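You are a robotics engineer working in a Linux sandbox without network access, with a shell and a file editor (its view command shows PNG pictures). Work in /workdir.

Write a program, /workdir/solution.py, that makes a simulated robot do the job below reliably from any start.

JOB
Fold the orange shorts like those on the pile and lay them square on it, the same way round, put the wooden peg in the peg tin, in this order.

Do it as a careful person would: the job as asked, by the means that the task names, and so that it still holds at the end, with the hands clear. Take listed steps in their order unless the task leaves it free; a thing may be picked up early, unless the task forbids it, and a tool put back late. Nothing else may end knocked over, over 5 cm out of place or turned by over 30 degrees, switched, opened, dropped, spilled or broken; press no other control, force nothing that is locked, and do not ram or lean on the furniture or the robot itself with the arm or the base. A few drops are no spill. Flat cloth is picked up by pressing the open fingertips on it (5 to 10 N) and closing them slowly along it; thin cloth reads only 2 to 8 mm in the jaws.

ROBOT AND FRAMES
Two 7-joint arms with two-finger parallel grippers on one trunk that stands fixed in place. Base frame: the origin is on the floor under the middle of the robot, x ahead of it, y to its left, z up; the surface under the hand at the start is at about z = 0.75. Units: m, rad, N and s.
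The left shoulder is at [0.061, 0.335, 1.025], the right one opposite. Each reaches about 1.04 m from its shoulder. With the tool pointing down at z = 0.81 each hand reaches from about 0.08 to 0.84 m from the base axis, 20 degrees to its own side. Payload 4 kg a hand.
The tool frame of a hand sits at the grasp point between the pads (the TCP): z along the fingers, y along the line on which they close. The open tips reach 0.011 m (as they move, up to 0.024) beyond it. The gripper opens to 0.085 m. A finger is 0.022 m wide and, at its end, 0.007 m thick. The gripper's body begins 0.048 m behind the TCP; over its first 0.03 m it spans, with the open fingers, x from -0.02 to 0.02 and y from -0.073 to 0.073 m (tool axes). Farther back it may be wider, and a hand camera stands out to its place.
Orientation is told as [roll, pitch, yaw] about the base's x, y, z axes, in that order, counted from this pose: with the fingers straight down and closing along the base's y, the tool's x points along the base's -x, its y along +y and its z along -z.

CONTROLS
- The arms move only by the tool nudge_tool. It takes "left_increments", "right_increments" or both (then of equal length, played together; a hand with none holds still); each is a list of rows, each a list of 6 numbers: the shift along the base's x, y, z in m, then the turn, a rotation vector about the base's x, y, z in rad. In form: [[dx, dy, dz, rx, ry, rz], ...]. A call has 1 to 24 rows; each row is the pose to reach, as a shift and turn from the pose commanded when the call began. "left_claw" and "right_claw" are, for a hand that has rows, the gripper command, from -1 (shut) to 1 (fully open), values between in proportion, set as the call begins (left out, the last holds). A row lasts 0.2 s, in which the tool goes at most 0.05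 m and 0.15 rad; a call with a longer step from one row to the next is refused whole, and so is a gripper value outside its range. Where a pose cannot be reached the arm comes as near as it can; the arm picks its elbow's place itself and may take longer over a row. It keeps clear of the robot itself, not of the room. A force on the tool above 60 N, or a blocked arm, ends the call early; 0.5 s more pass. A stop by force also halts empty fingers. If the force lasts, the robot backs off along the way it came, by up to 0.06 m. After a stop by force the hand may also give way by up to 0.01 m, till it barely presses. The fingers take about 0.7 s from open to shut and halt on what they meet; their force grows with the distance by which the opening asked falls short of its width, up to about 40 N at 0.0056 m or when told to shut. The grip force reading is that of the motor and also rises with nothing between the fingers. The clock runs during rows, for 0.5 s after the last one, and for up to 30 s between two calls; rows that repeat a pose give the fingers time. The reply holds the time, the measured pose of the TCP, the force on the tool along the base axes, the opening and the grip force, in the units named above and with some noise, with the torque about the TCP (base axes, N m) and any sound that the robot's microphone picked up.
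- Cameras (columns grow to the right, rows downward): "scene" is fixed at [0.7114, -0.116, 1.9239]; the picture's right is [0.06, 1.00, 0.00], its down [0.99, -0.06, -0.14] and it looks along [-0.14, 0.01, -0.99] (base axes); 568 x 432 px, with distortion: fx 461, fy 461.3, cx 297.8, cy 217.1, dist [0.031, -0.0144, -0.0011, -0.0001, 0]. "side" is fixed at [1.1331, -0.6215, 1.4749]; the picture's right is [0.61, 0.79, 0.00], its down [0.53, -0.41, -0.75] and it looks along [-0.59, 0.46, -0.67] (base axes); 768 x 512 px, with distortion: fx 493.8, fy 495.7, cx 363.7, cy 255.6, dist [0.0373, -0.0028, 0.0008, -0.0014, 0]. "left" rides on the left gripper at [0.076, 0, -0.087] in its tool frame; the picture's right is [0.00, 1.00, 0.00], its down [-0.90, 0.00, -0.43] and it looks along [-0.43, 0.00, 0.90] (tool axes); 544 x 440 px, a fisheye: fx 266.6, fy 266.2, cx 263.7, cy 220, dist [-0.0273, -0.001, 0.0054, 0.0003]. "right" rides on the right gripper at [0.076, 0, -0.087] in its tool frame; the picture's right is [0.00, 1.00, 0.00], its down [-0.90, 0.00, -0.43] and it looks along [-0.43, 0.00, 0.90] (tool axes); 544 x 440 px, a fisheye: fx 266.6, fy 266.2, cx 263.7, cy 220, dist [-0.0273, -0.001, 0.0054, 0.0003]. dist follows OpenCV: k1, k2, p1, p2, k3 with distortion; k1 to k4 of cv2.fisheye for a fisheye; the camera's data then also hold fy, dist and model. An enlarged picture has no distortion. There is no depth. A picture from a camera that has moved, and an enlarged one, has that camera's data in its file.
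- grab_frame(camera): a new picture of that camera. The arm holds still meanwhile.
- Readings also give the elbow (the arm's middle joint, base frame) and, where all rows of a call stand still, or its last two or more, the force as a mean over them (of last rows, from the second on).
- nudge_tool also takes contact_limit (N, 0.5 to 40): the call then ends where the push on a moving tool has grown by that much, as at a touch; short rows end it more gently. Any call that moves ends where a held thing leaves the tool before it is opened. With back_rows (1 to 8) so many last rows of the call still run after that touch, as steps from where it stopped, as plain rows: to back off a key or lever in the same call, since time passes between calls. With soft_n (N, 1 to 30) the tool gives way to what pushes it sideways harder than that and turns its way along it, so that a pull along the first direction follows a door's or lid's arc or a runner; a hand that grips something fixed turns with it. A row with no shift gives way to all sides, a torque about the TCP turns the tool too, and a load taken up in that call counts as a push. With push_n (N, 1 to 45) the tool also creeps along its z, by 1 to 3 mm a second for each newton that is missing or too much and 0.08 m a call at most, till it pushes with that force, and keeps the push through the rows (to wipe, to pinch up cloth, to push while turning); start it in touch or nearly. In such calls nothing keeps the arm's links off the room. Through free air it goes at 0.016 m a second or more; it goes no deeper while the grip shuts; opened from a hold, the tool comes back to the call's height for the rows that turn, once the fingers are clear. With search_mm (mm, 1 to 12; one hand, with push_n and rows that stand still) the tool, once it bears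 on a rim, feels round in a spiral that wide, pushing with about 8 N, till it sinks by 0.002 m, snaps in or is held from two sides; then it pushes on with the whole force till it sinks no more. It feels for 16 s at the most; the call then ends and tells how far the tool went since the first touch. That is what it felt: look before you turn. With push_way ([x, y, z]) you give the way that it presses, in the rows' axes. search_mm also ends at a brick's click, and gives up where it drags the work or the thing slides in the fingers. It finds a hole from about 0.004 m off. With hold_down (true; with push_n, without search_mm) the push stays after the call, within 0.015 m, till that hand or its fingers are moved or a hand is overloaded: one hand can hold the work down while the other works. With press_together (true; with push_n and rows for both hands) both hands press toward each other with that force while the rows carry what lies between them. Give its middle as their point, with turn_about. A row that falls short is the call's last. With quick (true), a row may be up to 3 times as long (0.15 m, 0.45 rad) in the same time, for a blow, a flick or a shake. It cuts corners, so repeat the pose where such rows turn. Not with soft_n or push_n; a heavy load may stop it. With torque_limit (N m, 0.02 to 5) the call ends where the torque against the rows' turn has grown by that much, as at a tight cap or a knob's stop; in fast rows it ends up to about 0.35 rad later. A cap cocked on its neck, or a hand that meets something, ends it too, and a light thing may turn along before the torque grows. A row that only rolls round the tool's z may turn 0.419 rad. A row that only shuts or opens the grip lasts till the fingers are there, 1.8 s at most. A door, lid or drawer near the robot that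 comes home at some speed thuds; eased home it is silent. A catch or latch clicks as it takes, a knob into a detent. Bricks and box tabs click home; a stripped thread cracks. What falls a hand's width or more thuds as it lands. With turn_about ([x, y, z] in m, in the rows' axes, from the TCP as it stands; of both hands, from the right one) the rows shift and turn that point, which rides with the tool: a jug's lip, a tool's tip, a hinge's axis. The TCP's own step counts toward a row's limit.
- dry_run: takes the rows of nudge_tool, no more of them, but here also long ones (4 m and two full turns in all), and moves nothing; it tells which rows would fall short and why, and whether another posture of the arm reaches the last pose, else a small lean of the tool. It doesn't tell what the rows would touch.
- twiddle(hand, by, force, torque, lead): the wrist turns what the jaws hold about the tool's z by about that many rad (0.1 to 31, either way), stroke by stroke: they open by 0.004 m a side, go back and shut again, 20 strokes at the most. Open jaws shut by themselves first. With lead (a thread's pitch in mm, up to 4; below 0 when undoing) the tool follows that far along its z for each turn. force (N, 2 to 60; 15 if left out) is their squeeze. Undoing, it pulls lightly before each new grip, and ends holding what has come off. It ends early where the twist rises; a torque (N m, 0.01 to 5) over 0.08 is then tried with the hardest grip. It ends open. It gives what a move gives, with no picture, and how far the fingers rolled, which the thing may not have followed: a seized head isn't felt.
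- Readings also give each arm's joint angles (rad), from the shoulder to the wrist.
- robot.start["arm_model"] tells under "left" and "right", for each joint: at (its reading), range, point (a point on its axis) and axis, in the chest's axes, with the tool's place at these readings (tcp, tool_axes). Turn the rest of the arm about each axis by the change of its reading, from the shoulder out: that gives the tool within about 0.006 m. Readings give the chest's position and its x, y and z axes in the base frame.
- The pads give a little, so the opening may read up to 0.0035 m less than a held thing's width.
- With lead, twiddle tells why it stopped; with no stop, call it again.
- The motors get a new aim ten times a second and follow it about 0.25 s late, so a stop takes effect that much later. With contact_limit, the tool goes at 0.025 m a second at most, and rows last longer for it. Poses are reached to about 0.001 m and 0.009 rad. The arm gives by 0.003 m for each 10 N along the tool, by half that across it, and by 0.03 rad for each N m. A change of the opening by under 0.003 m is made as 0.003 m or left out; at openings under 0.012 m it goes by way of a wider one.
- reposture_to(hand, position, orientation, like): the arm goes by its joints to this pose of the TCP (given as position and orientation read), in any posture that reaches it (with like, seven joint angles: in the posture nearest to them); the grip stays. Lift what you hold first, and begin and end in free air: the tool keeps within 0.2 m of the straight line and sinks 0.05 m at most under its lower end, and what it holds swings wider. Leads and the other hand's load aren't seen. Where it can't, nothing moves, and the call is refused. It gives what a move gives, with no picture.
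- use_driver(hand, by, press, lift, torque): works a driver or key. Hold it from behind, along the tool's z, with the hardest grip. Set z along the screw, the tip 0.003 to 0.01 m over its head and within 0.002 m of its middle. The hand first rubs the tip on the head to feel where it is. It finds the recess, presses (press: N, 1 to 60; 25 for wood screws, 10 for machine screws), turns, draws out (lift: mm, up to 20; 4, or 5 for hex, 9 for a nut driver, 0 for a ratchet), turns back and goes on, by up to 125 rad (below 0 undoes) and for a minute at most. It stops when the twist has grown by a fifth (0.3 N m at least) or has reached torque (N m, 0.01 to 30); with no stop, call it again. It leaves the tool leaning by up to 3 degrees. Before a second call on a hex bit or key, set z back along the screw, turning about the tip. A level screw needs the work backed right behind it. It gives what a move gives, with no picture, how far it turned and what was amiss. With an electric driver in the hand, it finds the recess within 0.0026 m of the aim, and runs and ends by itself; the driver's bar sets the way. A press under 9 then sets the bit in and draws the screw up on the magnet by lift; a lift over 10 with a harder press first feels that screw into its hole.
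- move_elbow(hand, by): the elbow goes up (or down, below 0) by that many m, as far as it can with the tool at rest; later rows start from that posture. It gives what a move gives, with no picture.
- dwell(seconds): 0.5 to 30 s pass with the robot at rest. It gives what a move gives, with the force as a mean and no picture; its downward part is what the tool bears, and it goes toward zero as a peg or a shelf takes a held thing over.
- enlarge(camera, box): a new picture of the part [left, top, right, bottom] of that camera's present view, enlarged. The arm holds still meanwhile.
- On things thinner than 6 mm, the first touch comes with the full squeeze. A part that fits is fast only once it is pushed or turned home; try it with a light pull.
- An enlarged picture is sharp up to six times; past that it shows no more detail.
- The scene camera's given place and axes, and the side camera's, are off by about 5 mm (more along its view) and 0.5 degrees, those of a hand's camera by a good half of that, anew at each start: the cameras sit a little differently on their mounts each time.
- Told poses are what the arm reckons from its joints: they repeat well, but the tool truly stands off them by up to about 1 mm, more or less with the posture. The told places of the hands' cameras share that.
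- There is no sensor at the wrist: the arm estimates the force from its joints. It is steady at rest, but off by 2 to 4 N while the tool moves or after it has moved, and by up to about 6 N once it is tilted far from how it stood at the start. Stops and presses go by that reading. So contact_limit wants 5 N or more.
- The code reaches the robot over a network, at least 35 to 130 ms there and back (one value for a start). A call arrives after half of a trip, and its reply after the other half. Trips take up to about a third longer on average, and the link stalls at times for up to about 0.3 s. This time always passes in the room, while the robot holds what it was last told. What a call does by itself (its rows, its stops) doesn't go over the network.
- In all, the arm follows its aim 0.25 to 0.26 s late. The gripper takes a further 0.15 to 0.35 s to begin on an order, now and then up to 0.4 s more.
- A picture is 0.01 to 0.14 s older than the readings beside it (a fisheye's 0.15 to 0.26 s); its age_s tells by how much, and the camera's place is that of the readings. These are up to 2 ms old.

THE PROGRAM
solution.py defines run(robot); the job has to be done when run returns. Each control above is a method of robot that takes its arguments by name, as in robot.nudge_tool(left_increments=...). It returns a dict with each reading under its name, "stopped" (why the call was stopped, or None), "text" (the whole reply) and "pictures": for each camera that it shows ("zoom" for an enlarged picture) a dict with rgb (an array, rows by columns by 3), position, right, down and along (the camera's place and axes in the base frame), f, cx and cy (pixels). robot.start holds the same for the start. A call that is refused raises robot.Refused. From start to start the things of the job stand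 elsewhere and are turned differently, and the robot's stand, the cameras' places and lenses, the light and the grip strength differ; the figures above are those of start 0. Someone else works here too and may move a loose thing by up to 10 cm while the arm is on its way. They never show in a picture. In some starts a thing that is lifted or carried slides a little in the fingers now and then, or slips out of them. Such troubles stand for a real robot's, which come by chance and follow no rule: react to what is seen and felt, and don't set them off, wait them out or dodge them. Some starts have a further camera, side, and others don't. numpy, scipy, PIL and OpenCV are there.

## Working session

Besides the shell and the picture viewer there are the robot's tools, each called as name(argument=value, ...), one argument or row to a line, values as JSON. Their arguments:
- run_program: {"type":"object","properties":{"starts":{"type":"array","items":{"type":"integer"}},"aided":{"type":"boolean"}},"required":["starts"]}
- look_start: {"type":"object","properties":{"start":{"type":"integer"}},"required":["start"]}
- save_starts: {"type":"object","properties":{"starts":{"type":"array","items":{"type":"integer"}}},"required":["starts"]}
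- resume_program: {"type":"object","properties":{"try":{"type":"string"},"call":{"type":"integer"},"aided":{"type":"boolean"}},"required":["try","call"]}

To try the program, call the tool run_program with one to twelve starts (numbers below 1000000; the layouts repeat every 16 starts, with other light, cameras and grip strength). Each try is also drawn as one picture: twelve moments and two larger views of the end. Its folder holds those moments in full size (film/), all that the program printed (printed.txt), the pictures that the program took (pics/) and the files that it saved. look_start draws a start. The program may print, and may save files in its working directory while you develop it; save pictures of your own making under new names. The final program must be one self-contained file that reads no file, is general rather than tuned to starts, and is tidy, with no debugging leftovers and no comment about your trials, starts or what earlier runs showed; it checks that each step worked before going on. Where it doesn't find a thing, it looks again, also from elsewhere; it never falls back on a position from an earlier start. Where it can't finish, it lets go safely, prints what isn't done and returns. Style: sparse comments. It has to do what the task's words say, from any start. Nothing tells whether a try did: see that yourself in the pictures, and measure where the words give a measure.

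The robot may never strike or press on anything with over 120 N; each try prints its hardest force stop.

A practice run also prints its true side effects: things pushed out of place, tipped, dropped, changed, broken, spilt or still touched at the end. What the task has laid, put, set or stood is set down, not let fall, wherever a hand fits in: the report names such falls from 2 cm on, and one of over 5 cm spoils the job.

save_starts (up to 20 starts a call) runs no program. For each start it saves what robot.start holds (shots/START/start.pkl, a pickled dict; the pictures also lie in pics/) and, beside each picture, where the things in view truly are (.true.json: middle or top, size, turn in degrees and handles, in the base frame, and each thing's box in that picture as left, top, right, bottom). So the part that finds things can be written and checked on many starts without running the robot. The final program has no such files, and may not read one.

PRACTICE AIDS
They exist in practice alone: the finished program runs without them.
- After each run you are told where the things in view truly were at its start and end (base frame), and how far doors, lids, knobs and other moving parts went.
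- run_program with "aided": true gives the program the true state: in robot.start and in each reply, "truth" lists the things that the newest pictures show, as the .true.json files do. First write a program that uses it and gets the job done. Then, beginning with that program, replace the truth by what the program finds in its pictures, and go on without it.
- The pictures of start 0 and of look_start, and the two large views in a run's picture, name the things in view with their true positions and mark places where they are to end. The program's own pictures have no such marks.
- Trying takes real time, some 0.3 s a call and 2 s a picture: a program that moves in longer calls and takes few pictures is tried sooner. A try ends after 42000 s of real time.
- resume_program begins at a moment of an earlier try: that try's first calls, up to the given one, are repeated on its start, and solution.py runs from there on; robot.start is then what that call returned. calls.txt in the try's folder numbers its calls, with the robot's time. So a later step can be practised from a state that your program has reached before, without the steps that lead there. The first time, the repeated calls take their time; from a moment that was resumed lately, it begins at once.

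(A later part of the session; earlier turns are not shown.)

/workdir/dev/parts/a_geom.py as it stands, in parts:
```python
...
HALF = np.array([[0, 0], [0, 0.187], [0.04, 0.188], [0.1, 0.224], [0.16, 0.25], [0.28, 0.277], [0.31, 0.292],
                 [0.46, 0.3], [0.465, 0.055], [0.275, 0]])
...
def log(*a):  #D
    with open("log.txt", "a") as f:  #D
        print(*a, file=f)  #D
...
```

```bash
cd /workdir; cat > dev/acts.sh <<'E'
for r in runs/$1_start*; do echo -n "${r#runs/}: "; grep -E "^(ACT|TROUBLE|SPAN|LOOK [0-9]+ pile|HALF.*misfit 0.[0-3])" $r/log.txt | awk '{ if ($1=="ACT") printf " %s",$2; else if ($1=="SPAN") printf "(%s)",substr($2,2,3); else if ($1=="HALF") { for(i=1;i<=NF;i++) if($i=="misfit") printf " [%s %s %s]",$(i+1),$(i+3),$(i+5) } else if ($1=="LOOK") { for(i=1;i<=NF;i++) if($i=="excess") printf " <%s>",$(i+1) } else printf " T"}'; echo; done
E
bash dev/acts.sh 017; grep -H TROUBLE runs/017_start*/log.txt | cut -c1-200 | sed 's/runs.017_//; s/.log.txt//' | uniq -c
```

```text
017_start27:  strip strip ends(.60) waist(.35) wipe halve [0.11 0.010 0.009] pile <0.004> strip T strip ends(.65) waist(.35) wipe halve [0.13 0.007 0.022] pile <0.000> <0.000>
017_start29:  strip strip ends(.58) waist(.35) wipe waist(.35) wipe waist(.35) wipe halve [0.18 0.015 0.019] pile <-0.003> strip T strip ends(.59) waist(.35) wipe halve [0.17 0.012 0.021] pile <-0.006> T
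017_start32:  strip strip ends(.62) waist(.35) wipe waist(.35) wipe halve [0.18 0.006 0.020] pile <0.002> strip T strip T strip ends(.63) ends(.68) waist(.35) wipe waist(.35) wipe halve [0.17 0.010 0.022] pile <-0.002>
017_start33:  strip strip ends(.59) ends(.67) waist(.35) wipe waist(.35) wipe halve [0.18 0.016 0.013] pile <0.000> strip ends(.61) ends(.64) waist(.35) wipe halve [0.16 0.013 0.019] pile <0.010> strip T strip strip ends(.58) ends T ends(.69) waist(.35) T T T T T T T T
017_start35:  strip strip ends(.67) waist(.35) wipe halve [0.13 0.008 0.011] pile <-0.001> strip T strip T strip ends(.61) ends(.68) waist(.35) wipe waist(.35) wipe halve [0.23 0.021 0.017] pile <0.006> strip strip strip ends(.61) ends(.39) ends(.49)
017_start36:  strip strip ends(.60) ends(.67) waist(.35) wipe halve [0.17 0.004 0.015] pile <-0.003> strip ends(.66) waist(.35) wipe waist(.35) wipe waist(.35) wipe halve [0.14 0.007 0.017] pile <-0.001> <0.002>
017_start37:  strip strip ends(.62) ends(.63) waist(.35) wipe halve [0.16 0.014 0.023] pile <-0.005> strip T strip ends(.59) ends(.65) waist(.35) wipe halve [0.17 0.002 0.017] pile <-0.000> T
017_start38:  strip strip ends(.62) waist(.35) wipe halve [0.13 0.015 0.022] pile <0.003> strip ends(.66) waist(.35) wipe halve [0.15 0.010 0.015] pile <0.004> strip ends(.62) ends(.59) waist(.35) wipe halve [0.13 0.012 0.012] pile <-0.001>
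017_start39:  strip strip ends(.62) waist(.35) wipe halve [0.08 0.008 0.009] pile <-0.007> strip T strip ends(.59) ends(.68) ends(.61) waist(.34) wipe halve T [0.11 0.008 0.016] pile <-0.002> T <0.000> <0.001>
017_start40:  strip strip strip ends(.64) ends(.55) ends(.62) strip strip ends(.55) ends(.46) ends(.54) strip ends(.65) ends(.41) ends(.60) waist(.35) wipe halve [0.10 0.008 0.011] pile <-0.003> strip ends(.63) ends(.65) waist(.35) wipe halve
017_start41:  strip strip ends(.58) ends(.63) waist(.35) wipe halve [0.16 0.005 0.018] pile <-0.004> strip ends(.60) ends(.68) waist(.35) wipe halve [0.14 0.004 0.013] pile <-0.004>
017_start42:  strip T strip strip ends(.60) ends(.44) ends(.56) waist(.35) wipe waist(.35) wipe halve [0.21 0.003 0.031] pile <-0.003> strip ends(.62) waist(.35) wipe halve [0.11 0.008 0.014] pile <-0.001> <0.001>
      1 start27:TROUBLE the cloth is not in the fingers
      1 start29:TROUBLE the cloth is not in the fingers
      1 start29:TROUBLE the peg is not in the fingers
      2 start32:TROUBLE the cloth is not in the fingers
      1 start33:TROUBLE stopped in row 16 (right hand): the held thing left the tool; the commanded pose is now the measured one
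      1 start33:TROUBLE stopped in row 4 (right hand): the held thing left the tool; the commanded pose is now the measured one
      2 start33:TROUBLE the peg is not in the fingers
      1 start33:TROUBLE stopped in row 7 (left hand): the force on the tool passed its limit at 120 N (the readings are from after the stop); the commanded pose is now the measured one
      2 start33:TROUBLE the peg is not in the fingers
      1 start33:TROUBLE stopped in row 1 (left hand): the held thing left the tool; the commanded pose is now the measured one
      2 start33:TROUBLE the peg is not in the fingers
      2 start35:TROUBLE the cloth is not in the fingers
      1 start37:TROUBLE the cloth is not in the fingers
      1 start37:TROUBLE stopped in row 7 (left hand): the held thing left the tool; the commanded pose is now the measured one
      1 start39:TROUBLE the cloth is not in the fingers
      1 start39:TROUBLE a hand fell short
      1 start39:TROUBLE stopped in row 3 (right hand): the held thing left the tool; the commanded pose is now the measured one
      1 start42:TROUBLE stopped in row 4 (right hand): the held thing left the tool; the commanded pose is now the measured one
```

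```bash
cd /workdir; n=$(grep -n -m1 -E "TROUBLE.*(force|block)" runs/017_start33/log.txt | cut -d: -f1); echo $n; sed -n "$((n-30)),$((n+40))p" runs/017_start33/log.txt | cut -c1-300
```

```text
433
TIN [0.344 0.449 1.868]
IN TIN None False
  n4  2s t783.9 l 0.441 0.397 1.056 w85.3 F1 q-0.7,0.2 r 0.450 -0.550 1.120 w85.3 F1 q-0.7,0.3
PEG [0.367 0.389 0.413] [6]
  n7  2s t786.8 l 0.367 0.389 0.788 w35.6 F1 q-0.4,0.5 r 0.450 -0.550 1.120 w85.3 F1 q-0.7,0.3
  n1 c 1s t787.9 l 0.366 0.389 0.777 w35.6 F2 q-0.4,0.6 r 0.450 -0.550 1.120 w85.3 F1 q-0.7,0.3
  n1  2s t789.4 l 0.368 0.389 0.778 w3.2 F6 q-0.4,0.6 r 0.450 -0.550 1.120 w85.3 F1 q-0.7,0.3
PEG HELD 0.0032
TROUBLE the peg is not in the fingers
  n1  2s t790.8 l 0.367 0.389 0.777 w29.9 F4 q-0.4,0.6 r 0.450 -0.550 1.120 w85.3 F1 q-0.7,0.3
  n4  1s t792.3 l 0.367 0.389 0.948 w29.9 F2 q-0.6,0.2 r 0.450 -0.550 1.120 w85.3 F1 q-0.7,0.3
  n4  1s t793.9 l 0.277 0.450 1.005 w85.3 F2 q-0.7,-0.2 r 0.450 -0.550 1.120 w85.3 F2 q-0.7,0.3
TIN [0.341 0.445 1.987]
IN TIN None False
  n2  1s t795.2 l 0.300 0.389 1.056 w85.3 F2 q-0.7,-0.2 r 0.451 -0.550 1.119 w85.3 F1 q-0.7,0.3
PEG [0.369 0.38  0.41 ] [5]
  n7  2s t797.5 l 0.370 0.379 0.789 w38.9 F4 q-0.3,0.5 r 0.451 -0.550 1.119 w85.0 F1 q-0.7,0.3
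  n1 c 2s t798.9 l 0.369 0.380 0.780 w39.2 F5 q-0.3,0.5 r 0.451 -0.550 1.119 w85.3 F1 q-0.7,0.3 stopped in row 1 (left hand): the force on the tool changed by as much as was asked; the commanded pose now lies on the row's line, as far along as th
  n1  1s t799.7 l 0.369 0.380 0.783 w37.4 F2 q-0.3,0.5 r 0.451 -0.550 1.119 w85.3 F1 q-0.7,0.3
  n1  2s t801.2 l 0.369 0.380 0.782 w0.0 F1 q-0.3,0.5 r 0.451 -0.550 1.119 w85.3 F1 q-0.7,0.3
PEG HELD 0.0
TROUBLE the peg is not in the fingers
  n1  1s t802.6 l 0.369 0.380 0.782 w29.9 F1 q-0.3,0.5 r 0.451 -0.550 1.119 w85.3 F1 q-0.7,0.3
  n4  1s t804.0 l 0.369 0.379 0.950 w29.9 F1 q-0.5,0.2 r 0.451 -0.550 1.119 w85.3 F1 q-0.7,0.3
  n4  1s t805.7 l 0.275 0.445 1.005 w85.3 F2 q-0.6,-0.2 r 0.450 -0.550 1.120 w85.0 F2 q-0.7,0.3
TIN [0.33  0.469 1.984]
IN TIN None False
  n2  1s t807.0 l 0.303 0.379 1.056 w85.3 F2 q-0.5,-0.2 r 0.450 -0.550 1.120 w85.3 F2 q-0.7,0.3
PEG [0.357 0.404 0.4  ] [5]
  n7  2s t809.4 l 0.357 0.405 0.802 w36.0 F4 q-0.4,0.5 r 0.450 -0.550 1.120 w85.3 F1 q-0.7,0.3 stops so far: 1, the hardest at 120 N stopped in row 7 (left hand): the force on the tool passed its limit at 120 N (the readings are from after the stop); the commanded pose is now the me
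TROUBLE stopped in row 7 (left hand): the force on the tool passed its limit at 120 N (the readings are from after the stop); the commanded pose is now the measured one
  n1  1s t810.6 l 0.357 0.406 0.803 w30.2 F5 q-0.4,0.5 r 0.450 -0.550 1.120 w85.3 F1 q-0.7,0.3 stops so far: 1, the hardest at 120 N
  n4  1s t812.1 l 0.358 0.406 0.949 w29.9 F1 q-0.4,0.1 r 0.450 -0.550 1.120 w85.3 F1 q-0.7,0.3 stops so far: 1, the hardest at 120 N
  n4  1s t813.6 l 0.263 0.469 1.005 w85.3 F1 q-0.5,-0.2 r 0.450 -0.550 1.120 w85.3 F1 q-0.7,0.3 stops so far: 1, the hardest at 120 N
TIN [0.332 0.467 1.983]
IN TIN None False
  n2  1s t815.2 l 0.291 0.404 1.054 w85.3 F1 q-0.4,-0.2 r 0.450 -0.550 1.120 w85.3 F2 q-0.7,0.3 stops so far: 1, the hardest at 120 N
PEG [0.359 0.403 0.4  ] [5]
  n7  2s t817.4 l 0.359 0.402 0.789 w38.9 F4 q-0.3,0.5 r 0.450 -0.550 1.120 w85.0 F1 q-0.7,0.3 stops so far: 1, the hardest at 120 N
  n1 c 2s t818.5 l 0.359 0.403 0.775 w36.7 F2 q-0.3,0.5 r 0.450 -0.550 1.120 w85.3 F1 q-0.7,0.3 stops so far: 1, the hardest at 120 N
  n1  2s t820.1 l 0.358 0.403 0.778 w2.9 F9 q-0.3,0.5 r 0.450 -0.550 1.120 w85.3 F1 q-0.7,0.3 stops so far: 1, the hardest at 120 N
PEG HELD 0.0029
TROUBLE the peg is not in the fingers
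  n1  2s t821.8 l 0.358 0.403 0.778 w29.9 F1 q-0.3,0.5 r 0.450 -0.550 1.120 w85.3 F1 q-0.7,0.3 stops so far: 1, the hardest at 120 N
  n4  1s t823.4 l 0.358 0.404 0.947 w29.9 F1 q-0.3,0.1 r 0.450 -0.550 1.120 w85.3 F1 q-0.7,0.3 stops so far: 1, the hardest at 120 N
  n4  1s t825.0 l 0.265 0.467 1.005 w85.3 F1 q-0.4,-0.2 r 0.450 -0.550 1.120 w85.3 F1 q-0.7,0.3 stops so far: 1, the hardest at 120 N
TIN [0.342 0.454 1.973]
IN TIN None False
  n2  1s t826.4 l 0.292 0.403 1.055 w85.3 F2 q-0.3,-0.2 r 0.450 -0.550 1.120 w85.3 F1 q-0.7,0.3 stops so far: 1, the hardest at 120 N
PEG [0.368 0.387 0.399] [5]
  n7  2s t828.6 l 0.367 0.387 0.787 w38.5 F1 q-0.2,0.5 r 0.450 -0.549 1.120 w85.0 F2 q-0.7,0.3 stops so far: 1, the hardest at 120 N
  n1 c 2s t829.8 l 0.368 0.387 0.782 w36.0 F2 q-0.2,0.5 r 0.450 -0.549 1.120 w85.3 F2 q-0.7,0.3 stops so far: 1, the hardest at 120 N stopped in row 1 (left hand): the force on the tool changed by as much as was asked; the commanded pose now lies on the row's line, as far along as th
  n1  1s t830.6 l 0.368 0.387 0.785 w36.4 F1 q-0.2,0.5 r 0.450 -0.549 1.120 w85.3 F2 q-0.7,0.3 stops so far: 1, the hardest at 120 N
  n1  2s t832.1 l 0.368 0.387 0.785 w0.0 F2 q-0.2,0.5 r 0.450 -0.549 1.120 w85.3 F2 q-0.7,0.3 stops so far: 1, the hardest at 120 N
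PEG HELD 0.0
TROUBLE the peg is not in the fingers
  n1  1s t833.5 l 0.368 0.387 0.785 w29.9 F2 q-0.2,0.5 r 0.450 -0.549 1.120 w85.3 F2 q-0.7,0.3 stops so far: 1, the hardest at 120 N
  n4  1s t835.1 l 0.368 0.388 0.951 w29.9 F1 q-0.2,0.1 r 0.450 -0.549 1.120 w85.3 F1 q-0.7,0.3 stops so far: 1, the hardest at 120 N
  n3  1s t836.5 l 0.274 0.454 1.005 w85.3 F2 q-0.2,-0.2 r 0.450 -0.550 1.120 w85.3 F2 q-0.7,0.3 stops so far: 1, the hardest at 120 N
TIN [0.329 0.482 1.963]
IN TIN None False
  n2  1s t837.9 l 0.302 0.387 1.055 w85.3 F0 q-0.1,-0.2 r 0.450 -0.550 1.120 w85.3 F2 q-0.7,0.3 stops so far: 1, the hardest at 120 N
PEG [0.356 0.416 0.378] [5]
  n7  2s t840.1 l 0.356 0.417 0.789 w39.2 F4 q-0.2,0.5 r 0.450 -0.550 1.120 w85.3 F0 q-0.7,0.3 stops so far: 1, the hardest at 120 N
  n1 c 2s t841.4 l 0.356 0.417 0.782 w39.6 F4 q-0.2,0.5 r 0.450 -0.550 1.120 w85.3 F1 q-0.7,0.3 stops so far: 1, the hardest at 120 N stopped in row 1 (left hand): the force on the tool changed by as much as was asked; the commanded pose now lies on the row's line, as far along as th
  n1  1s t842.2 l 0.355 0.416 0.784 w38.9 F3 q-0.2,0.5 r 0.450 -0.550 1.120 w85.3 F1 q-0.7,0.3 stops so far: 1, the hardest at 120 N
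  n1  2s t843.7 l 0.357 0.415 0.789 w14.0 F15 q-0.2,0.5 r 0.450 -0.551 1.120 w85.3 F1 q-0.7,0.3 stops so far: 1, the hardest at 120 N
PEG HELD 0.014
  n14  1s t844.4 l 0.355 0.417 0.796 w0.0 F2 q-0.2,0.5 r 0.450 -0.550 1.120 w85.3 F1 q-0.7,0.3 stops so far: 1, the hardest at 120 N stopped in row 1 (left hand): the held thing left the tool; the commanded pose is now the measured one
TROUBLE stopped in row 1 (left hand): the held thing left the tool; the commanded pose is now the measured one
  n1  2s t845.8 l 0.355 0.416 0.796 w29.9 F2 q-0.2,0.5 r 0.450 -0.550 1.120 w85.3 F1 q-0.7,0.3 stops so far: 1, the hardest at 120 N
```

```bash
cd /workdir; A="017.27 017.29 017.32 017.33 017.35 017.36 017.37 017.38 017.39 017.40 017.41 017.42"; python3 dev/meas.py $A; grep -H "LOOK [0-9]* pile" runs/017_start*/log.txt | sed 's/runs.017_start//; s/.log.txt//; s/{.*//'; grep -h "^PEG \[" runs/01[57]_start*/log.txt | sed 's/.*\] \[/[/' | tr '\n' ' '
```

```text
          fold_c fold_o waist_c waist_o umax | crease_f crease_n  hem_v  hem_u | W     L    | neck u v | outer corner v
27.08 [   1.    3.  272.  284.  284.   -3.   14. -295.  197.  309.  284.  259.   13. -291.  816.]
27.16 [  -4.    2.  263.  275.  275.    1.   16. -294.  203.  310.  279.  254.   11. -288.  814.]
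27.17 [  -7.    0.  263.  275.  275.    1.   16. -294.  203.  310.  282.  254.   11. -288.  815.]
29.12 [  -8.   -8.  265.  271.  271.  -17.    4. -300.  204.  304.  279.  261.   -8. -295.  821.]
29.20 [  -5.   -2.  268.  273.  273.   -4.    2. -295.  209.  297.  281.  266.   -0. -292.  818.]
32.10 [   1.   -2.  280.  282.  283.   -5.   -2. -297.  197.  295.  285.  274.  -11. -297.  818.]
32.22 [  -1.   -3.  272.  278.  279.  -14.    9. -290.  210.  299.  283.  266.    1. -287.  828.]
33.11 [ -10.   -5.  267.  276.  278.  -18.    3. -294.  191.  297.  291.  260.    1. -282.  819.]
33.19 [   0.   -9.  279.  284.  284.  -17.  -14. -295.  196.  282.  294.  281.  -20. -283.  823.]
35.08 [  -4.  -17.  267.  267.  267.   -5.   -3. -307.  193.  304.  284.  268.  -19. -295.  815.]
35.20 [  -5.  -10.  268.  272.  273.  -24.    2. -301.  197.  303.  285.  265.   -8. -301.  827.]
36.09 [   0.  -11.  275.  275.  276.   -3.   -3. -300.  201.  298.  287.  271.  -17. -295.  816.]
36.20 [  -1.  -10.  279.  275.  279.    1.   -7. -309.  201.  310.  289.  276.  -26. -304.  819.]
36.21 [  -3.  -13.  280.  275.  280.    2.   -7. -308.  202.  310.  293.  276.  -26. -304.  814.]
37.09 [  -5.  -11.  273.  272.  274.  -10.   11. -298.  200.  309.  286.  269.    7. -283.  824.]
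37.18 [  -5.  -13.  274.  274.  277.   -5.    5. -312.  191.  317.  290.  269.   -2. -299.  819.]
38.08 [ -10.   -5.  259.  281.  282.   -9.   17. -298.  193.  315.  293.  252.    3. -286.  824.]
38.15 [  -7.   -6.  272.  285.  285.  -13.    8. -307.  193.  315.  294.  265.    3. -294.  821.]
38.23 [ -10.   -8.  263.  273.  273.  -12.   12. -298.  192.  310.  283.  251.   12. -296.  818.]
39.08 [  -1.   -4.  272.  258.  273.    2.    4. -300.  209.  304.  277.  271.   -1. -293.  815.]
39.18 [  -1.  -14.  267.  267.  269.    2.    3. -307.  200.  310.  283.  263.    2. -295.  818.]
39.19 [  -5.  -17.  265.  266.  267.    0.    4. -306.  199.  310.  284.  263.    2. -295.  817.]
39.20 [  -4.  -18.  264.  267.  268.    1.    4. -305.  198.  309.  286.  263.    2. -295.  817.]
40.20 [  -6.   -7.  273.  278.  278.   -4.    1. -305.  201.  307.  286.  263.  -13. -304.  819.]
41.09 [  -4.   -7.  265.  273.  273.   -1.   12. -292.  213.  304.  283.  260.    1. -274.  816.]
41.17 [  -6.   -8.  267.  274.  274.   -1.   12. -302.  214.  314.  284.  264.   -3. -285.  817.]
42.13 [  -1.   -6.  276.  273.  276.    0.   -9. -295.  212.  295.  282.  275.   -9. -287.  817.]
42.20 [   4.  -10.  280.  277.  280.    5.   -6. -301.  198.  306.  290.  275.   -7. -291.  819.]
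42.21 [   2.  -10.  280.  277.  280.    7.   -6. -299.  196.  306.  290.  275.   -8. -291.  819.]
mean  [  -4.   -8.  271.  274.  276.   -5.    4. -300.  200.  305.  286.  266.   -4. -292.  819.]
sd    [ 4.  5.  6.  6.  5.  8.  8.  6.  7.  7.  5.  8. 11.  7.  4.]
27:LOOK 8 pile beyond [ -5. -10.  16.   9.] short 0.014 out 0.019 excess 0.004 False 
27:LOOK 16 pile beyond [ -0. -11.   6.  12.] short 0.016 out 0.015 excess 0.000 False 
27:LOOK 17 pile beyond [  3. -11.   6.  12.] short 0.016 out 0.015 excess 0.000 False 
29:LOOK 12 pile beyond [ 3. -5.  2.  1.] short 0.017 out 0.009 excess -0.003 False 
29:LOOK 20 pile beyond [ 3. -9.  4. -2.] short 0.013 out 0.014 excess -0.006 False 
32:LOOK 10 pile beyond [-2. -8. 14. -6.] short 0.012 out 0.016 excess 0.002 False 
32:LOOK 22 pile beyond [ -1. -14.  10.   5.] short 0.018 out 0.016 excess -0.002 False 
33:LOOK 11 pile beyond [  8. -10.   9.  -1.] short 0.019 out 0.013 excess 0.000 False 
33:LOOK 19 pile beyond [  5.  -9.  15. -17.] short 0.026 out 0.018 excess 0.010 False 
35:LOOK 8 pile beyond [11.  3. -3. -8.] short 0.010 out 0.014 excess -0.001 False 
35:LOOK 20 pile beyond [ 8. -5.  3. -3.] short 0.026 out 0.010 excess 0.006 False 
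36:LOOK 9 pile beyond [ 6. -4.  7. -6.] short 0.006 out 0.013 excess -0.003 False 
36:LOOK 20 pile beyond [ 6.  6. 11. -3.] short 0.012 out 0.017 excess -0.001 False 
36:LOOK 21 pile beyond [ 8.  5. 11. -3.] short 0.010 out 0.018 excess 0.002 False 
37:LOOK 9 pile beyond [ 7. -7.  5.  6.] short 0.015 out 0.011 excess -0.005 False 
37:LOOK 18 pile beyond [9. 8. 8. 1.] short 0.012 out 0.015 excess -0.000 False 
38:LOOK 8 pile beyond [ 6. -7. 13. 12.] short 0.013 out 0.017 excess 0.003 False 
38:LOOK 15 pile beyond [ 5.  2. 16.  4.] short 0.015 out 0.019 excess 0.004 False 
38:LOOK 23 pile beyond [ 5. -6.  5.  9.] short 0.019 out 0.011 excess -0.001 False 
39:LOOK 8 pile beyond [-1. -4.  3.  0.] short 0.012 out 0.015 excess -0.007 True 
39:LOOK 18 pile beyond [10.  3.  0. -1.] short 0.012 out 0.011 excess -0.002 False 
39:LOOK 19 pile beyond [12.  3. -2.  0.] short 0.012 out 0.014 excess 0.000 False 
39:LOOK 20 pile beyond [13.  1. -1.  1.] short 0.012 out 0.014 excess 0.001 False 
40:LOOK 20 pile beyond [ 3.  0.  9. -1.] short 0.008 out 0.011 excess -0.003 False 
41:LOOK 9 pile beyond [  5. -11.   5.   8.] short 0.008 out 0.016 excess -0.004 False 
41:LOOK 17 pile beyond [ 5. -2.  5.  8.] short 0.007 out 0.018 excess -0.004 False 
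42:LOOK 13 pile beyond [ 1. -8.  8. -3.] short 0.017 out 0.017 excess -0.003 False 
42:LOOK 20 pile beyond [ 5. -2. 11.  1.] short 0.017 out 0.012 excess -0.001 False 
42:LOOK 21 pile beyond [ 6. -4. 12.  4.] short 0.018 out 0.013 excess 0.001 False 
[26, 28] [27] [27, 28] [27, 5] [35, 36] [38] [46, 24] [51] [31, 32] [30] [33, 3, 36, 4] [29, 4] [29, 4, 30] [28, 4] [35] [37] [32, 34] [36] [40, 6] [40, 6] [31] [34, 5] [4, 24] [18] [30] [30] [24, 4, 25, 4] [25] [26] [41, 40] [46] [49, 52, 7] [6] [5] [5] [5] [5] [5] [5] [10] [39] [44] [35, 32] [34] [36, 8] [39] [18] [32, 4, 4] [30, 4] [32] [26] [34, 37] [36] [20, 21] [21] [35] [34] 
```

```bash
cd /workdir; python3 dev/piles.py 260 6 017.27.8 017.27.16 017.29 017.32 017.33 017.35 017.36.9 017.36.20 017.37 017.38 017.39.8 017.39.18 017.40 017.41 017.42.13; sed -n '/LOOK 8 pile/,/LOOK 10/p' runs/017_start39/log.txt | cut -c1-250; grep -n -B12 -A25 "PEG \[.*\[10\]" runs/01[57]_start*/log.txt | cut -c1-170 | head -70
```

```text
LOOK 8 pile beyond [-1. -4.  3.  0.] short 0.012 out 0.015 excess -0.007 True {'name': 'orange walking shorts', 'centre': [0.597, -0.282, 0.791], 'corners': [[0.765, -0.177, 0.788], [0.509, -0.132, 0.796], [0.455, -0.396, 0.806], [0.646, -0.452, 0.79
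  n10  2s t253.1 l 0.530 0.163 1.260 w85.2 F2 q0.1,0.4 r 0.531 -0.116 1.260 w84.8 F3 q0.1,0.6
LOOK 9 area 0.070 ([[0.612, -0.446, 0.794], [0.646, -0.452, 0.794], [0.737, -0.351, 0.765], [0.727, -0.345, 0.781]], [0.763, -0.176, 0.798], 0.3, 0.815)
HALF [ 0.59   0.052 -1.988] misfit 0.55 short 0.199 out 0.017 off [0.317 0.203]
ACT strip
  at right [ 0.64 -0.42  0.81  2.19  0.   -0.  ] 0.028
  n17  3s t258.3 l 0.450 0.551 1.119 w85.2 F2 q-0.9,0.4 r 0.637 -0.422 0.856 w27.6 F1 q-0.6,1.1
  n2 c 25s t261.3 l 0.450 0.551 1.119 w85.2 F2 q-0.9,0.4 r 0.637 -0.422 0.811 w28.1 F2 q-0.6,1.1 stopped in row 2 (right hand): the force on the tool changed by as much as was asked; the commanded pose now lies on the row's line, as far along as t
  n1 p 11s t262.2 l 0.450 0.551 1.119 w85.2 F2 q-0.9,0.4 r 0.637 -0.422 0.811 w28.1 F3 q-0.6,1.1
  n2 p 95s t268.0 l 0.450 0.551 1.119 w85.2 F2 q-0.9,0.4 r 0.637 -0.423 0.809 w0.8 F6 q-0.6,1.1
HELD 0.8
TROUBLE the cloth is not in the fingers
  n1  39s t270.3 l 0.450 0.551 1.119 w40.0 F2 q-0.9,0.4 r 0.637 -0.423 0.809 w40.4 F1 q-0.6,1.1
  n5  18s t272.7 l 0.450 0.551 1.119 w40.0 F2 q-0.9,0.4 r 0.636 -0.423 0.995 w40.4 F1 q-0.6,0.9
  repose 1s t274.1 l 0.451 0.550 1.120 w40.0 F2 q-0.8,0.4 r 0.636 -0.423 0.995 w40.4 F1 q-0.6,0.9
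  repose 12s t288.6 l 0.451 0.550 1.120 w40.0 F2 q-0.8,0.4 r 0.450 -0.550 1.120 w40.8 F2 q-0.7,0.3
  n11  3s t292.2 l 0.529 0.164 1.260 w85.2 F3 q0.1,0.4 r 0.530 -0.116 1.261 w85.2 F1 q0.3,0.4
LOOK 10 area 0.069 ([[0.603, -0.453, 0.793], [0.639, -0.458, 0.774], [0.737, -0.351, 0.765], [0.727, -0.345, 0.78]], [0.763, -0.176, 0.798], 0.3, 0.815)
runs/017_start33/log.txt-480-  n7  2s t852.5 l 0.352 0.424 0.787 w37.4 F1 q-0.2,0.5 r 0.449 -0.550 1.120 w85.3 F1 q-0.7,0.3 stops so far: 1, the hardest at 120 N
runs/017_start33/log.txt-481-  n1 c 1s t853.8 l 0.354 0.423 0.782 w36.0 F1 q-0.2,0.5 r 0.450 -0.550 1.120 w85.3 F2 q-0.7,0.3 stops so far: 1, the hardest at 120 N stopped
runs/017_start33/log.txt-482-  n1  1s t854.6 l 0.353 0.424 0.785 w36.0 F1 q-0.2,0.5 r 0.450 -0.550 1.120 w85.3 F2 q-0.7,0.3 stops so far: 1, the hardest at 120 N
runs/017_start33/log.txt-483-  n1  1s t856.1 l 0.353 0.424 0.785 w0.0 F1 q-0.2,0.5 r 0.450 -0.550 1.120 w85.3 F2 q-0.7,0.3 stops so far: 1, the hardest at 120 N
runs/017_start33/log.txt-484-PEG HELD 0.0
runs/017_start33/log.txt-485-TROUBLE the peg is not in the fingers
runs/017_start33/log.txt-486-  n1  1s t857.5 l 0.353 0.424 0.785 w29.9 F1 q-0.2,0.5 r 0.450 -0.550 1.120 w85.3 F2 q-0.7,0.3 stops so far: 1, the hardest at 120 N
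runs/017_start33/log.txt-487-  n4  1s t859.0 l 0.353 0.423 0.950 w29.9 F3 q-0.0,0.1 r 0.450 -0.550 1.120 w85.3 F1 q-0.7,0.3 stops so far: 1, the hardest at 120 N
runs/017_start33/log.txt-488-  n3  1s t860.8 l 0.261 0.489 1.005 w85.3 F2 q0.0,-0.2 r 0.450 -0.550 1.120 w85.3 F2 q-0.7,0.3 stops so far: 1, the hardest at 120 N
runs/017_start33/log.txt-489-TIN [0.317 0.518 1.951]
runs/017_start33/log.txt-490-IN TIN None False
runs/017_start33/log.txt-491-  n2  1s t862.1 l 0.286 0.423 1.056 w85.3 F1 q0.1,-0.3 r 0.450 -0.550 1.120 w85.3 F1 q-0.7,0.3 stops so far: 1, the hardest at 120 N
runs/017_start33/log.txt:492:PEG [0.338 0.463 0.371] [10]
runs/017_start33/log.txt-493-  n7  2s t864.5 l 0.338 0.464 0.787 w36.0 F2 q-0.2,0.5 r 0.450 -0.550 1.120 w85.3 F1 q-0.7,0.3 stops so far: 1, the hardest at 120 N
runs/017_start33/log.txt-494-  n1 c 1s t865.5 l 0.339 0.463 0.777 w36.0 F4 q-0.2,0.5 r 0.450 -0.550 1.120 w85.3 F1 q-0.7,0.3 stops so far: 1, the hardest at 120 N
runs/017_start33/log.txt-495-  n1  2s t867.0 l 0.339 0.463 0.778 w2.9 F5 q-0.2,0.5 r 0.450 -0.550 1.120 w85.3 F1 q-0.7,0.3 stops so far: 1, the hardest at 120 N
runs/017_start33/log.txt-496-PEG HELD 0.0029
runs/017_start33/log.txt-497-TROUBLE the peg is not in the fingers
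runs/017_start33/log.txt-498-  n1  2s t868.6 l 0.338 0.463 0.778 w29.9 F1 q-0.2,0.5 r 0.450 -0.550 1.120 w85.3 F1 q-0.7,0.3 stops so far: 1, the hardest at 120 N
runs/017_start33/log.txt-499-  n4  1s t870.0 l 0.339 0.463 0.948 w29.9 F2 q0.0,0.1 r 0.450 -0.550 1.120 w85.3 F1 q-0.7,0.3 stops so far: 1, the hardest at 120 N
runs/017_start33/log.txt-500-  n1  1s t871.5 l 0.339 0.463 0.948 w40.0 F2 q0.0,0.1 r 0.450 -0.550 1.120 w40.0 F1 q-0.7,0.3 stops so far: 1, the hardest at 120 N
runs/017_start33/log.txt-501-  n2  1s t872.5 l 0.339 0.462 1.000 w40.0 F1 q0.0,0.0 r 0.450 -0.550 1.120 w40.0 F1 q-0.7,0.3 stops so far: 1, the hardest at 120 N
runs/017_start33/log.txt-502-  repose 3s t875.6 l 0.450 0.550 1.120 w40.0 F2 q-0.7,0.3 r 0.450 -0.550 1.120 w40.0 F1 q-0.7,0.3 stops so far: 1, the hardest at 120 N
runs/017_start33/log.txt-503-  repose 1s t876.5 l 0.450 0.550 1.120 w40.0 F2 q-0.7,0.3 r 0.450 -0.550 1.120 w40.0 F1 q-0.7,0.3 stops so far: 1, the hardest at 120 N
```

View /tmp/p.png

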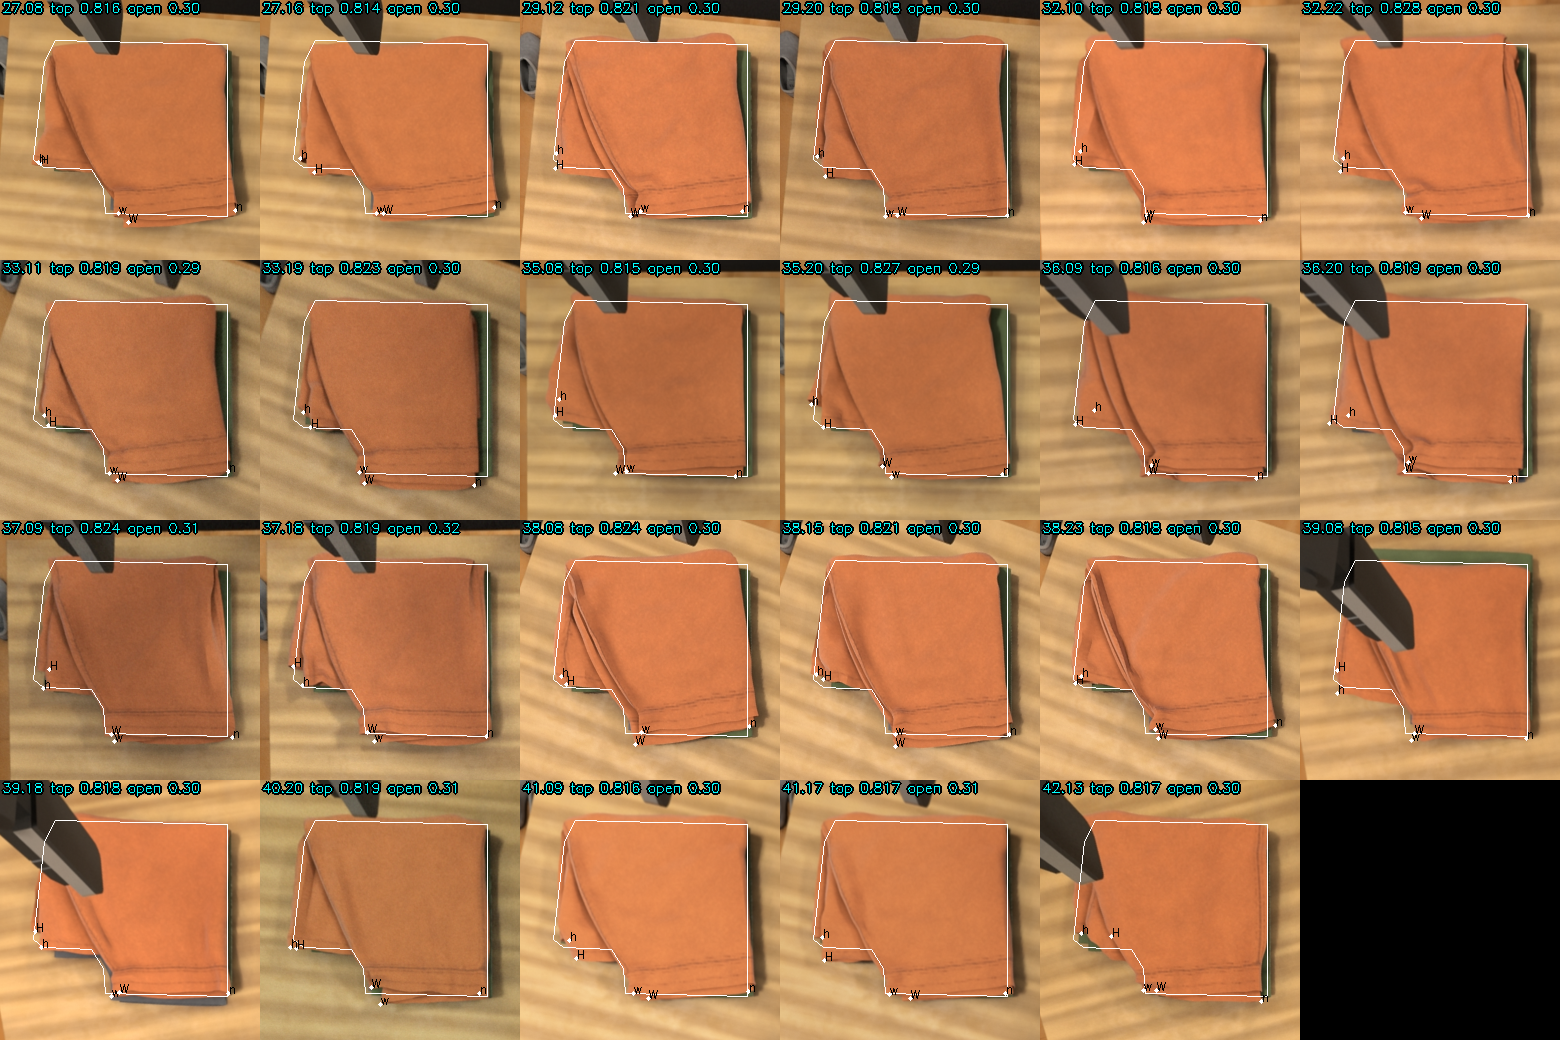

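```bash
cd /workdir; grep -E "^PILE" runs/017_start*/log.txt | sed 's/runs.017_start//; s/.log.txt//' | tr '\n' ' ' | fold -w 200; echo; sed -n '/^LOOK 7/,/LOOK 8 pile/p' runs/017_start39/log.txt | cut -c1-250; sed -n '/^LOOK 16/,/LOOK 18 pile/p' runs/017_start39/log.txt | cut -c1-250; ls runs/017_start39/film | head -20
```

```text
27:PILE [ 0.295 -0.375  0.062] 0.06 27:PILE [ 0.296 -0.38   0.059] 0.03 27:PILE [ 0.296 -0.381  0.062] 0.03 29:PILE [ 0.28  -0.29   0.098] 0.04 29:PILE [ 0.283 -0.301  0.1  ] 0.03 29:PILE [ 0.283 -0.3
01  0.099] 0.03 32:PILE [ 0.355 -0.307 -0.047] 0.03 32:PILE [ 0.359 -0.313 -0.039] 0.03 32:PILE [ 0.36  -0.313 -0.042] 0.03 33:PILE [ 0.316 -0.247  0.338] 0.12 33:PILE [ 0.317 -0.25   0.342] 0.08 33:P
ILE [ 0.317 -0.249  0.34 ] 0.08 35:PILE [ 0.293 -0.182 -0.007] 0.04 35:PILE [ 0.292 -0.18  -0.004] 0.04 35:PILE [ 0.291 -0.18  -0.003] 0.04 36:PILE [ 0.408 -0.141 -0.011] 0.04 36:PILE [ 0.43  -0.138 -
0.123] 0.03 36:PILE [ 0.423 -0.135 -0.137] 0.03 37:PILE [ 0.297 -0.178 -0.015] 0.04 37:PILE [ 0.299 -0.181 -0.014] 0.05 37:PILE [ 0.299 -0.181 -0.014] 0.04 38:PILE [ 0.359 -0.393  0.335] 0.02 38:PILE 
[ 0.362 -0.399  0.334] 0.03 38:PILE [ 0.362 -0.399  0.333] 0.03 38:PILE [ 0.359 -0.399  0.327] 0.03 39:PILE [ 0.494 -0.129 -0.165] 0.04 39:PILE [ 0.496 -0.13  -0.167] 0.06 39:PILE [ 0.472 -0.123 -0.17
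8] 0.05 40:PILE [ 0.383 -0.241  0.052] 0.04 40:PILE [ 0.387 -0.245  0.053] 0.03 41:PILE [ 0.345 -0.292  0.225] 0.09 41:PILE [ 0.346 -0.295  0.22 ] 0.03 41:PILE [ 0.346 -0.294  0.223] 0.03 42:PILE [ 0.
391 -0.304 -0.286] 0.02 42:PILE [ 0.386 -0.309 -0.286] 0.03 42:PILE [ 0.386 -0.309 -0.285] 0.03 
LOOK 7 area 0.114 ([[0.598, -0.106, 0.757], [0.602, -0.005, 0.757], [0.725, 0.339, 0.759], [0.708, 0.347, 0.772]], [0.557, 0.427, 0.764], 0.46, 0.784)
HALF [ 0.565  0.43  -2.059] misfit 0.08 short 0.008 out 0.009 off [-0.015  0.021]
ACT pile
  n10  3s t213.9 l 0.450 0.549 1.120 w85.2 F2 q-1.1,0.5 r 0.545 -0.341 1.155 w85.2 F1 q0.3,0.4
PILE [ 0.496 -0.13  -0.167] 0.06
  n14  9s t217.8 l 0.466 0.180 0.792 w70.3 F2 q-0.0,0.7 r 0.649 0.079 0.791 w70.3 F1 q0.7,1.2
  n1 c 26s t219.5 l 0.467 0.181 0.772 w70.3 F5 q0.0,0.7 r 0.649 0.080 0.772 w70.3 F3 q0.7,1.3
  n1 p 16s t220.4 l 0.467 0.181 0.771 w70.8 F8 q0.0,0.7 r 0.649 0.080 0.771 w70.8 F6 q0.7,1.3
  n2 p 113s t224.4 l 0.468 0.181 0.779 w11.2 F11 q0.0,0.7 r 0.650 0.081 0.779 w10.8 F11 q0.8,1.2
HELD 11.2 10.8
  n4  45s t226.6 l 0.466 0.182 0.845 w10.3 F1 q-0.2,0.6 r 0.648 0.080 0.840 w10.0 F3 q0.7,1.2
RIDGE 10.3 10.0
  n9  48s t229.4 l 0.512 0.228 1.101 w10.3 F2 q-0.6,0.5 r 0.601 0.035 1.100 w6.7 F2 q0.6,0.8
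  n12  54s t232.6 l 0.746 -0.211 1.091 w10.3 F4 q0.4,1.1 r 0.706 -0.417 1.093 w6.7 F3 q-0.1,0.8
  n21  135s t238.8 l 0.511 -0.163 0.832 w10.0 F3 q0.6,0.8 r 0.469 -0.370 0.830 w6.5 F2 q-1.0,0.7
  n1  27s t240.2 l 0.511 -0.163 0.831 w40.0 F4 q0.6,0.8 r 0.470 -0.370 0.830 w40.4 F2 q-1.0,0.7
  n6  19s t242.7 l 0.462 -0.155 0.940 w40.0 F4 q0.6,0.6 r 0.419 -0.362 0.940 w40.4 F3 q-1.5,0.4
  n17  4s t247.1 l 0.450 0.550 1.120 w85.2 F1 q-0.9,0.4 r 0.696 -0.170 1.155 w85.2 F2 q0.0,0.9
  n10  2s t250.0 l 0.451 0.550 1.120 w85.2 F3 q-0.9,0.4 r 0.373 -0.428 1.155 w84.8 F1 q-1.4,0.7
LOOK 8 pile beyond [-1. -4.  3.  0.] short 0.012 out 0.015 excess -0.007 True {'name': 'orange walking shorts', 'centre': [0.597, -0.282, 0.791], 'corners': [[0.765, -0.177, 0.788], [0.509, -0.132, 0.796], [0.455, -0.396, 0.806], [0.646, -0.452, 0.79
LOOK 16 area 0.187 ([[0.794, 0.38, 0.76], [0.853, 0.051, 0.764], [0.418, -0.133, 0.753], [0.356, 0.235, 0.754]], [0.363, 0.049, 0.755], 0.76, 0.785)
WAIST [0.367 0.063 0.13 ] misfit 0.27 (array([0.35 , 0.006, 0.002]), array([ 0.455, -0.014,  0.086]))
ACT halve
  at [0.015 0.004] [0.395 0.013 0.008] gap 0.205 [0.38 0.07 0.77 3.27 0.59 0.08] [0.76 0.13 0.77 3.27 0.5  0.06]
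  n15  4s t478.3 l 0.379 0.069 0.790 w75.1 F4 q0.9,0.7 r 0.756 0.127 0.785 w85.2 F2 q0.6,1.3
  n1 c 24s t480.0 l 0.378 0.068 0.770 w75.6 F5 q0.9,0.8 r 0.756 0.127 0.768 w85.2 F1 q0.6,1.3 stopped in row 1 (left hand): the force on the tool changed by as much as was asked; the commanded pose now lies on the row's line, as far along as th
  n1 p 19s t480.9 l 0.379 0.068 0.770 w76.0 F8 q0.9,0.8 r 0.758 0.128 0.766 w85.2 F4 q0.6,1.3
  n2 p 146s t486.7 l 0.377 0.069 0.778 w6.5 F13 q0.9,0.7 r 0.762 0.133 0.778 w7.9 F12 q0.6,1.3
HELD 6.5 7.9
  n4  37s t488.2 l 0.376 0.068 0.844 w4.8 F3 q0.9,0.5 r 0.758 0.128 0.834 w5.6 F3 q0.6,1.2
RIDGE 4.8 5.6
  n17  113s t493.7 l 0.547 0.253 1.120 w4.8 F2 q-0.3,0.6 r 0.772 -0.055 1.119 w5.3 F2 q0.3,0.8
  n9  53s t496.4 l 0.790 0.313 1.060 w4.8 F3 q-0.2,1.0 r 0.657 -0.044 1.060 w5.3 F2 q0.4,0.8
  n18  120s t501.7 l 0.557 0.401 0.790 w4.8 F3 q-1.1,1.1 r 0.423 0.043 0.791 w5.3 F1 q1.5,0.9
  n1  23s t503.1 l 0.557 0.401 0.790 w40.0 F4 q-1.1,1.1 r 0.423 0.043 0.791 w40.0 F1 q1.5,0.9
  n6  16s t504.1 l 0.507 0.424 0.790 w40.0 F4 q-1.2,1.0 r 0.388 0.059 0.791 w40.0 F3 q1.6,0.9 right hand out of reach, approached as far as the arm can: row 2 (row 2: the arm would meet the robot's body; short by 0.017 m and 0.0 rad)
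TROUBLE a hand fell short
  n1  1s t505.0 l 0.507 0.424 0.790 w40.0 F4 q-1.2,1.0 r 0.389 0.059 0.791 w40.0 F3 q1.6,0.9
  n5  2s t507.5 l 0.506 0.424 1.000 w40.0 F3 q-1.5,0.8 r 0.388 0.059 1.001 w40.0 F1 q1.7,0.6
  repose 3s t511.6 l 0.451 0.550 1.120 w40.0 F2 q-0.7,0.4 r 0.388 0.059 1.000 w40.0 F2 q1.7,0.6
  repose 8s t521.5 l 0.451 0.550 1.120 w40.0 F2 q-0.7,0.4 r 0.450 -0.550 1.119 w40.0 F2 q-0.7,0.3
  n11  2s t524.4 l 0.530 0.164 1.260 w85.2 F3 q0.1,0.4 r 0.530 -0.115 1.260 w85.2 F2 q0.3,0.4
LOOK 17 area 0.115 ([[0.619, -0.104, 0.764], [0.594, -0.105, 0.762], [0.728, 0.343, 0.767], [0.705, 0.363, 0.773]], [0.559, 0.43, 0.765], 0.47, 0.784)
HALF [ 0.566  0.435 -2.044] misfit 0.11 short 0.008 out 0.016 off [-0.02   0.019]
ACT pile
  n10  3s t528.7 l 0.450 0.550 1.120 w85.2 F2 q-0.8,0.3 r 0.546 -0.343 1.155 w85.2 F1 q-0.3,0.4
PILE [ 0.472 -0.123 -0.178] 0.05
  n15  18s t533.4 l 0.471 0.186 0.793 w70.3 F3 q0.2,0.6 r 0.655 0.086 0.793 w70.3 F1 q0.6,1.2
  n1 c 24s t534.9 l 0.472 0.185 0.772 w70.3 F3 q0.2,0.6 r 0.655 0.086 0.773 w70.3 F4 q0.6,1.3
  n1 p 14s t535.7 l 0.472 0.184 0.772 w70.8 F8 q0.2,0.6 r 0.655 0.087 0.772 w70.8 F6 q0.6,1.3
  n2 p 95s t539.6 l 0.472 0.185 0.780 w9.6 F12 q0.2,0.6 r 0.657 0.087 0.779 w10.0 F12 q0.6,1.2
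HELD 9.6 10.0
  n4  33s t541.1 l 0.471 0.185 0.846 w9.2 F3 q0.1,0.5 r 0.655 0.086 0.841 w10.0 F1 q0.6,1.2
RIDGE 9.2 10.0
  n9  54s t543.5 l 0.518 0.232 1.099 w8.9 F3 q-0.3,0.4 r 0.607 0.040 1.098 w10.0 F3 q0.4,0.8
  n12  72s t546.8 l 0.721 -0.207 1.091 w7.9 F4 q0.5,1.0 r 0.679 -0.412 1.094 w9.6 F2 q-0.3,0.8
  n18  112s t551.3 l 0.487 -0.156 0.832 w7.6 F3 q1.0,0.7 r 0.443 -0.363 0.831 w10.0 F1 q-0.6,0.5
  n1  48s t553.5 l 0.487 -0.156 0.830 w40.4 F4 q1.0,0.8 r 0.443 -0.363 0.830 w40.0 F1 q-0.6,0.5
  n6  23s t555.3 l 0.437 -0.147 0.940 w40.4 F4 q0.9,0.5 r 0.394 -0.355 0.940 w40.0 F3 q-0.9,0.0
  n16  4s t559.9 l 0.451 0.549 1.120 w85.2 F3 q-0.4,0.3 r 0.670 -0.166 1.155 w85.2 F2 q0.1,0.8
  n10  3s t563.6 l 0.450 0.551 1.119 w85.2 F2 q-0.4,0.3 r 0.347 -0.421 1.155 w85.2 F1 q-1.3,-0.1
LOOK 18 pile beyond [10.  3.  0. -1.] short 0.012 out 0.011 excess -0.002 False {'name': 'orange walking shorts', 'centre': [0.564, -0.276, 0.792], 'corners': [[0.734, -0.168, 0.796], [0.484, -0.123, 0.797], [0.42, -0.397, 0.787], [0.609, -0.451, 0.7
00_0s.png
01_30s.png
02_59s.png
03_90s.png
04_123s.png
05_155s.png
06_214s.png
07_268s.png
08_347s.png
09_433s.png
10_551s.png
11_648s.png
```

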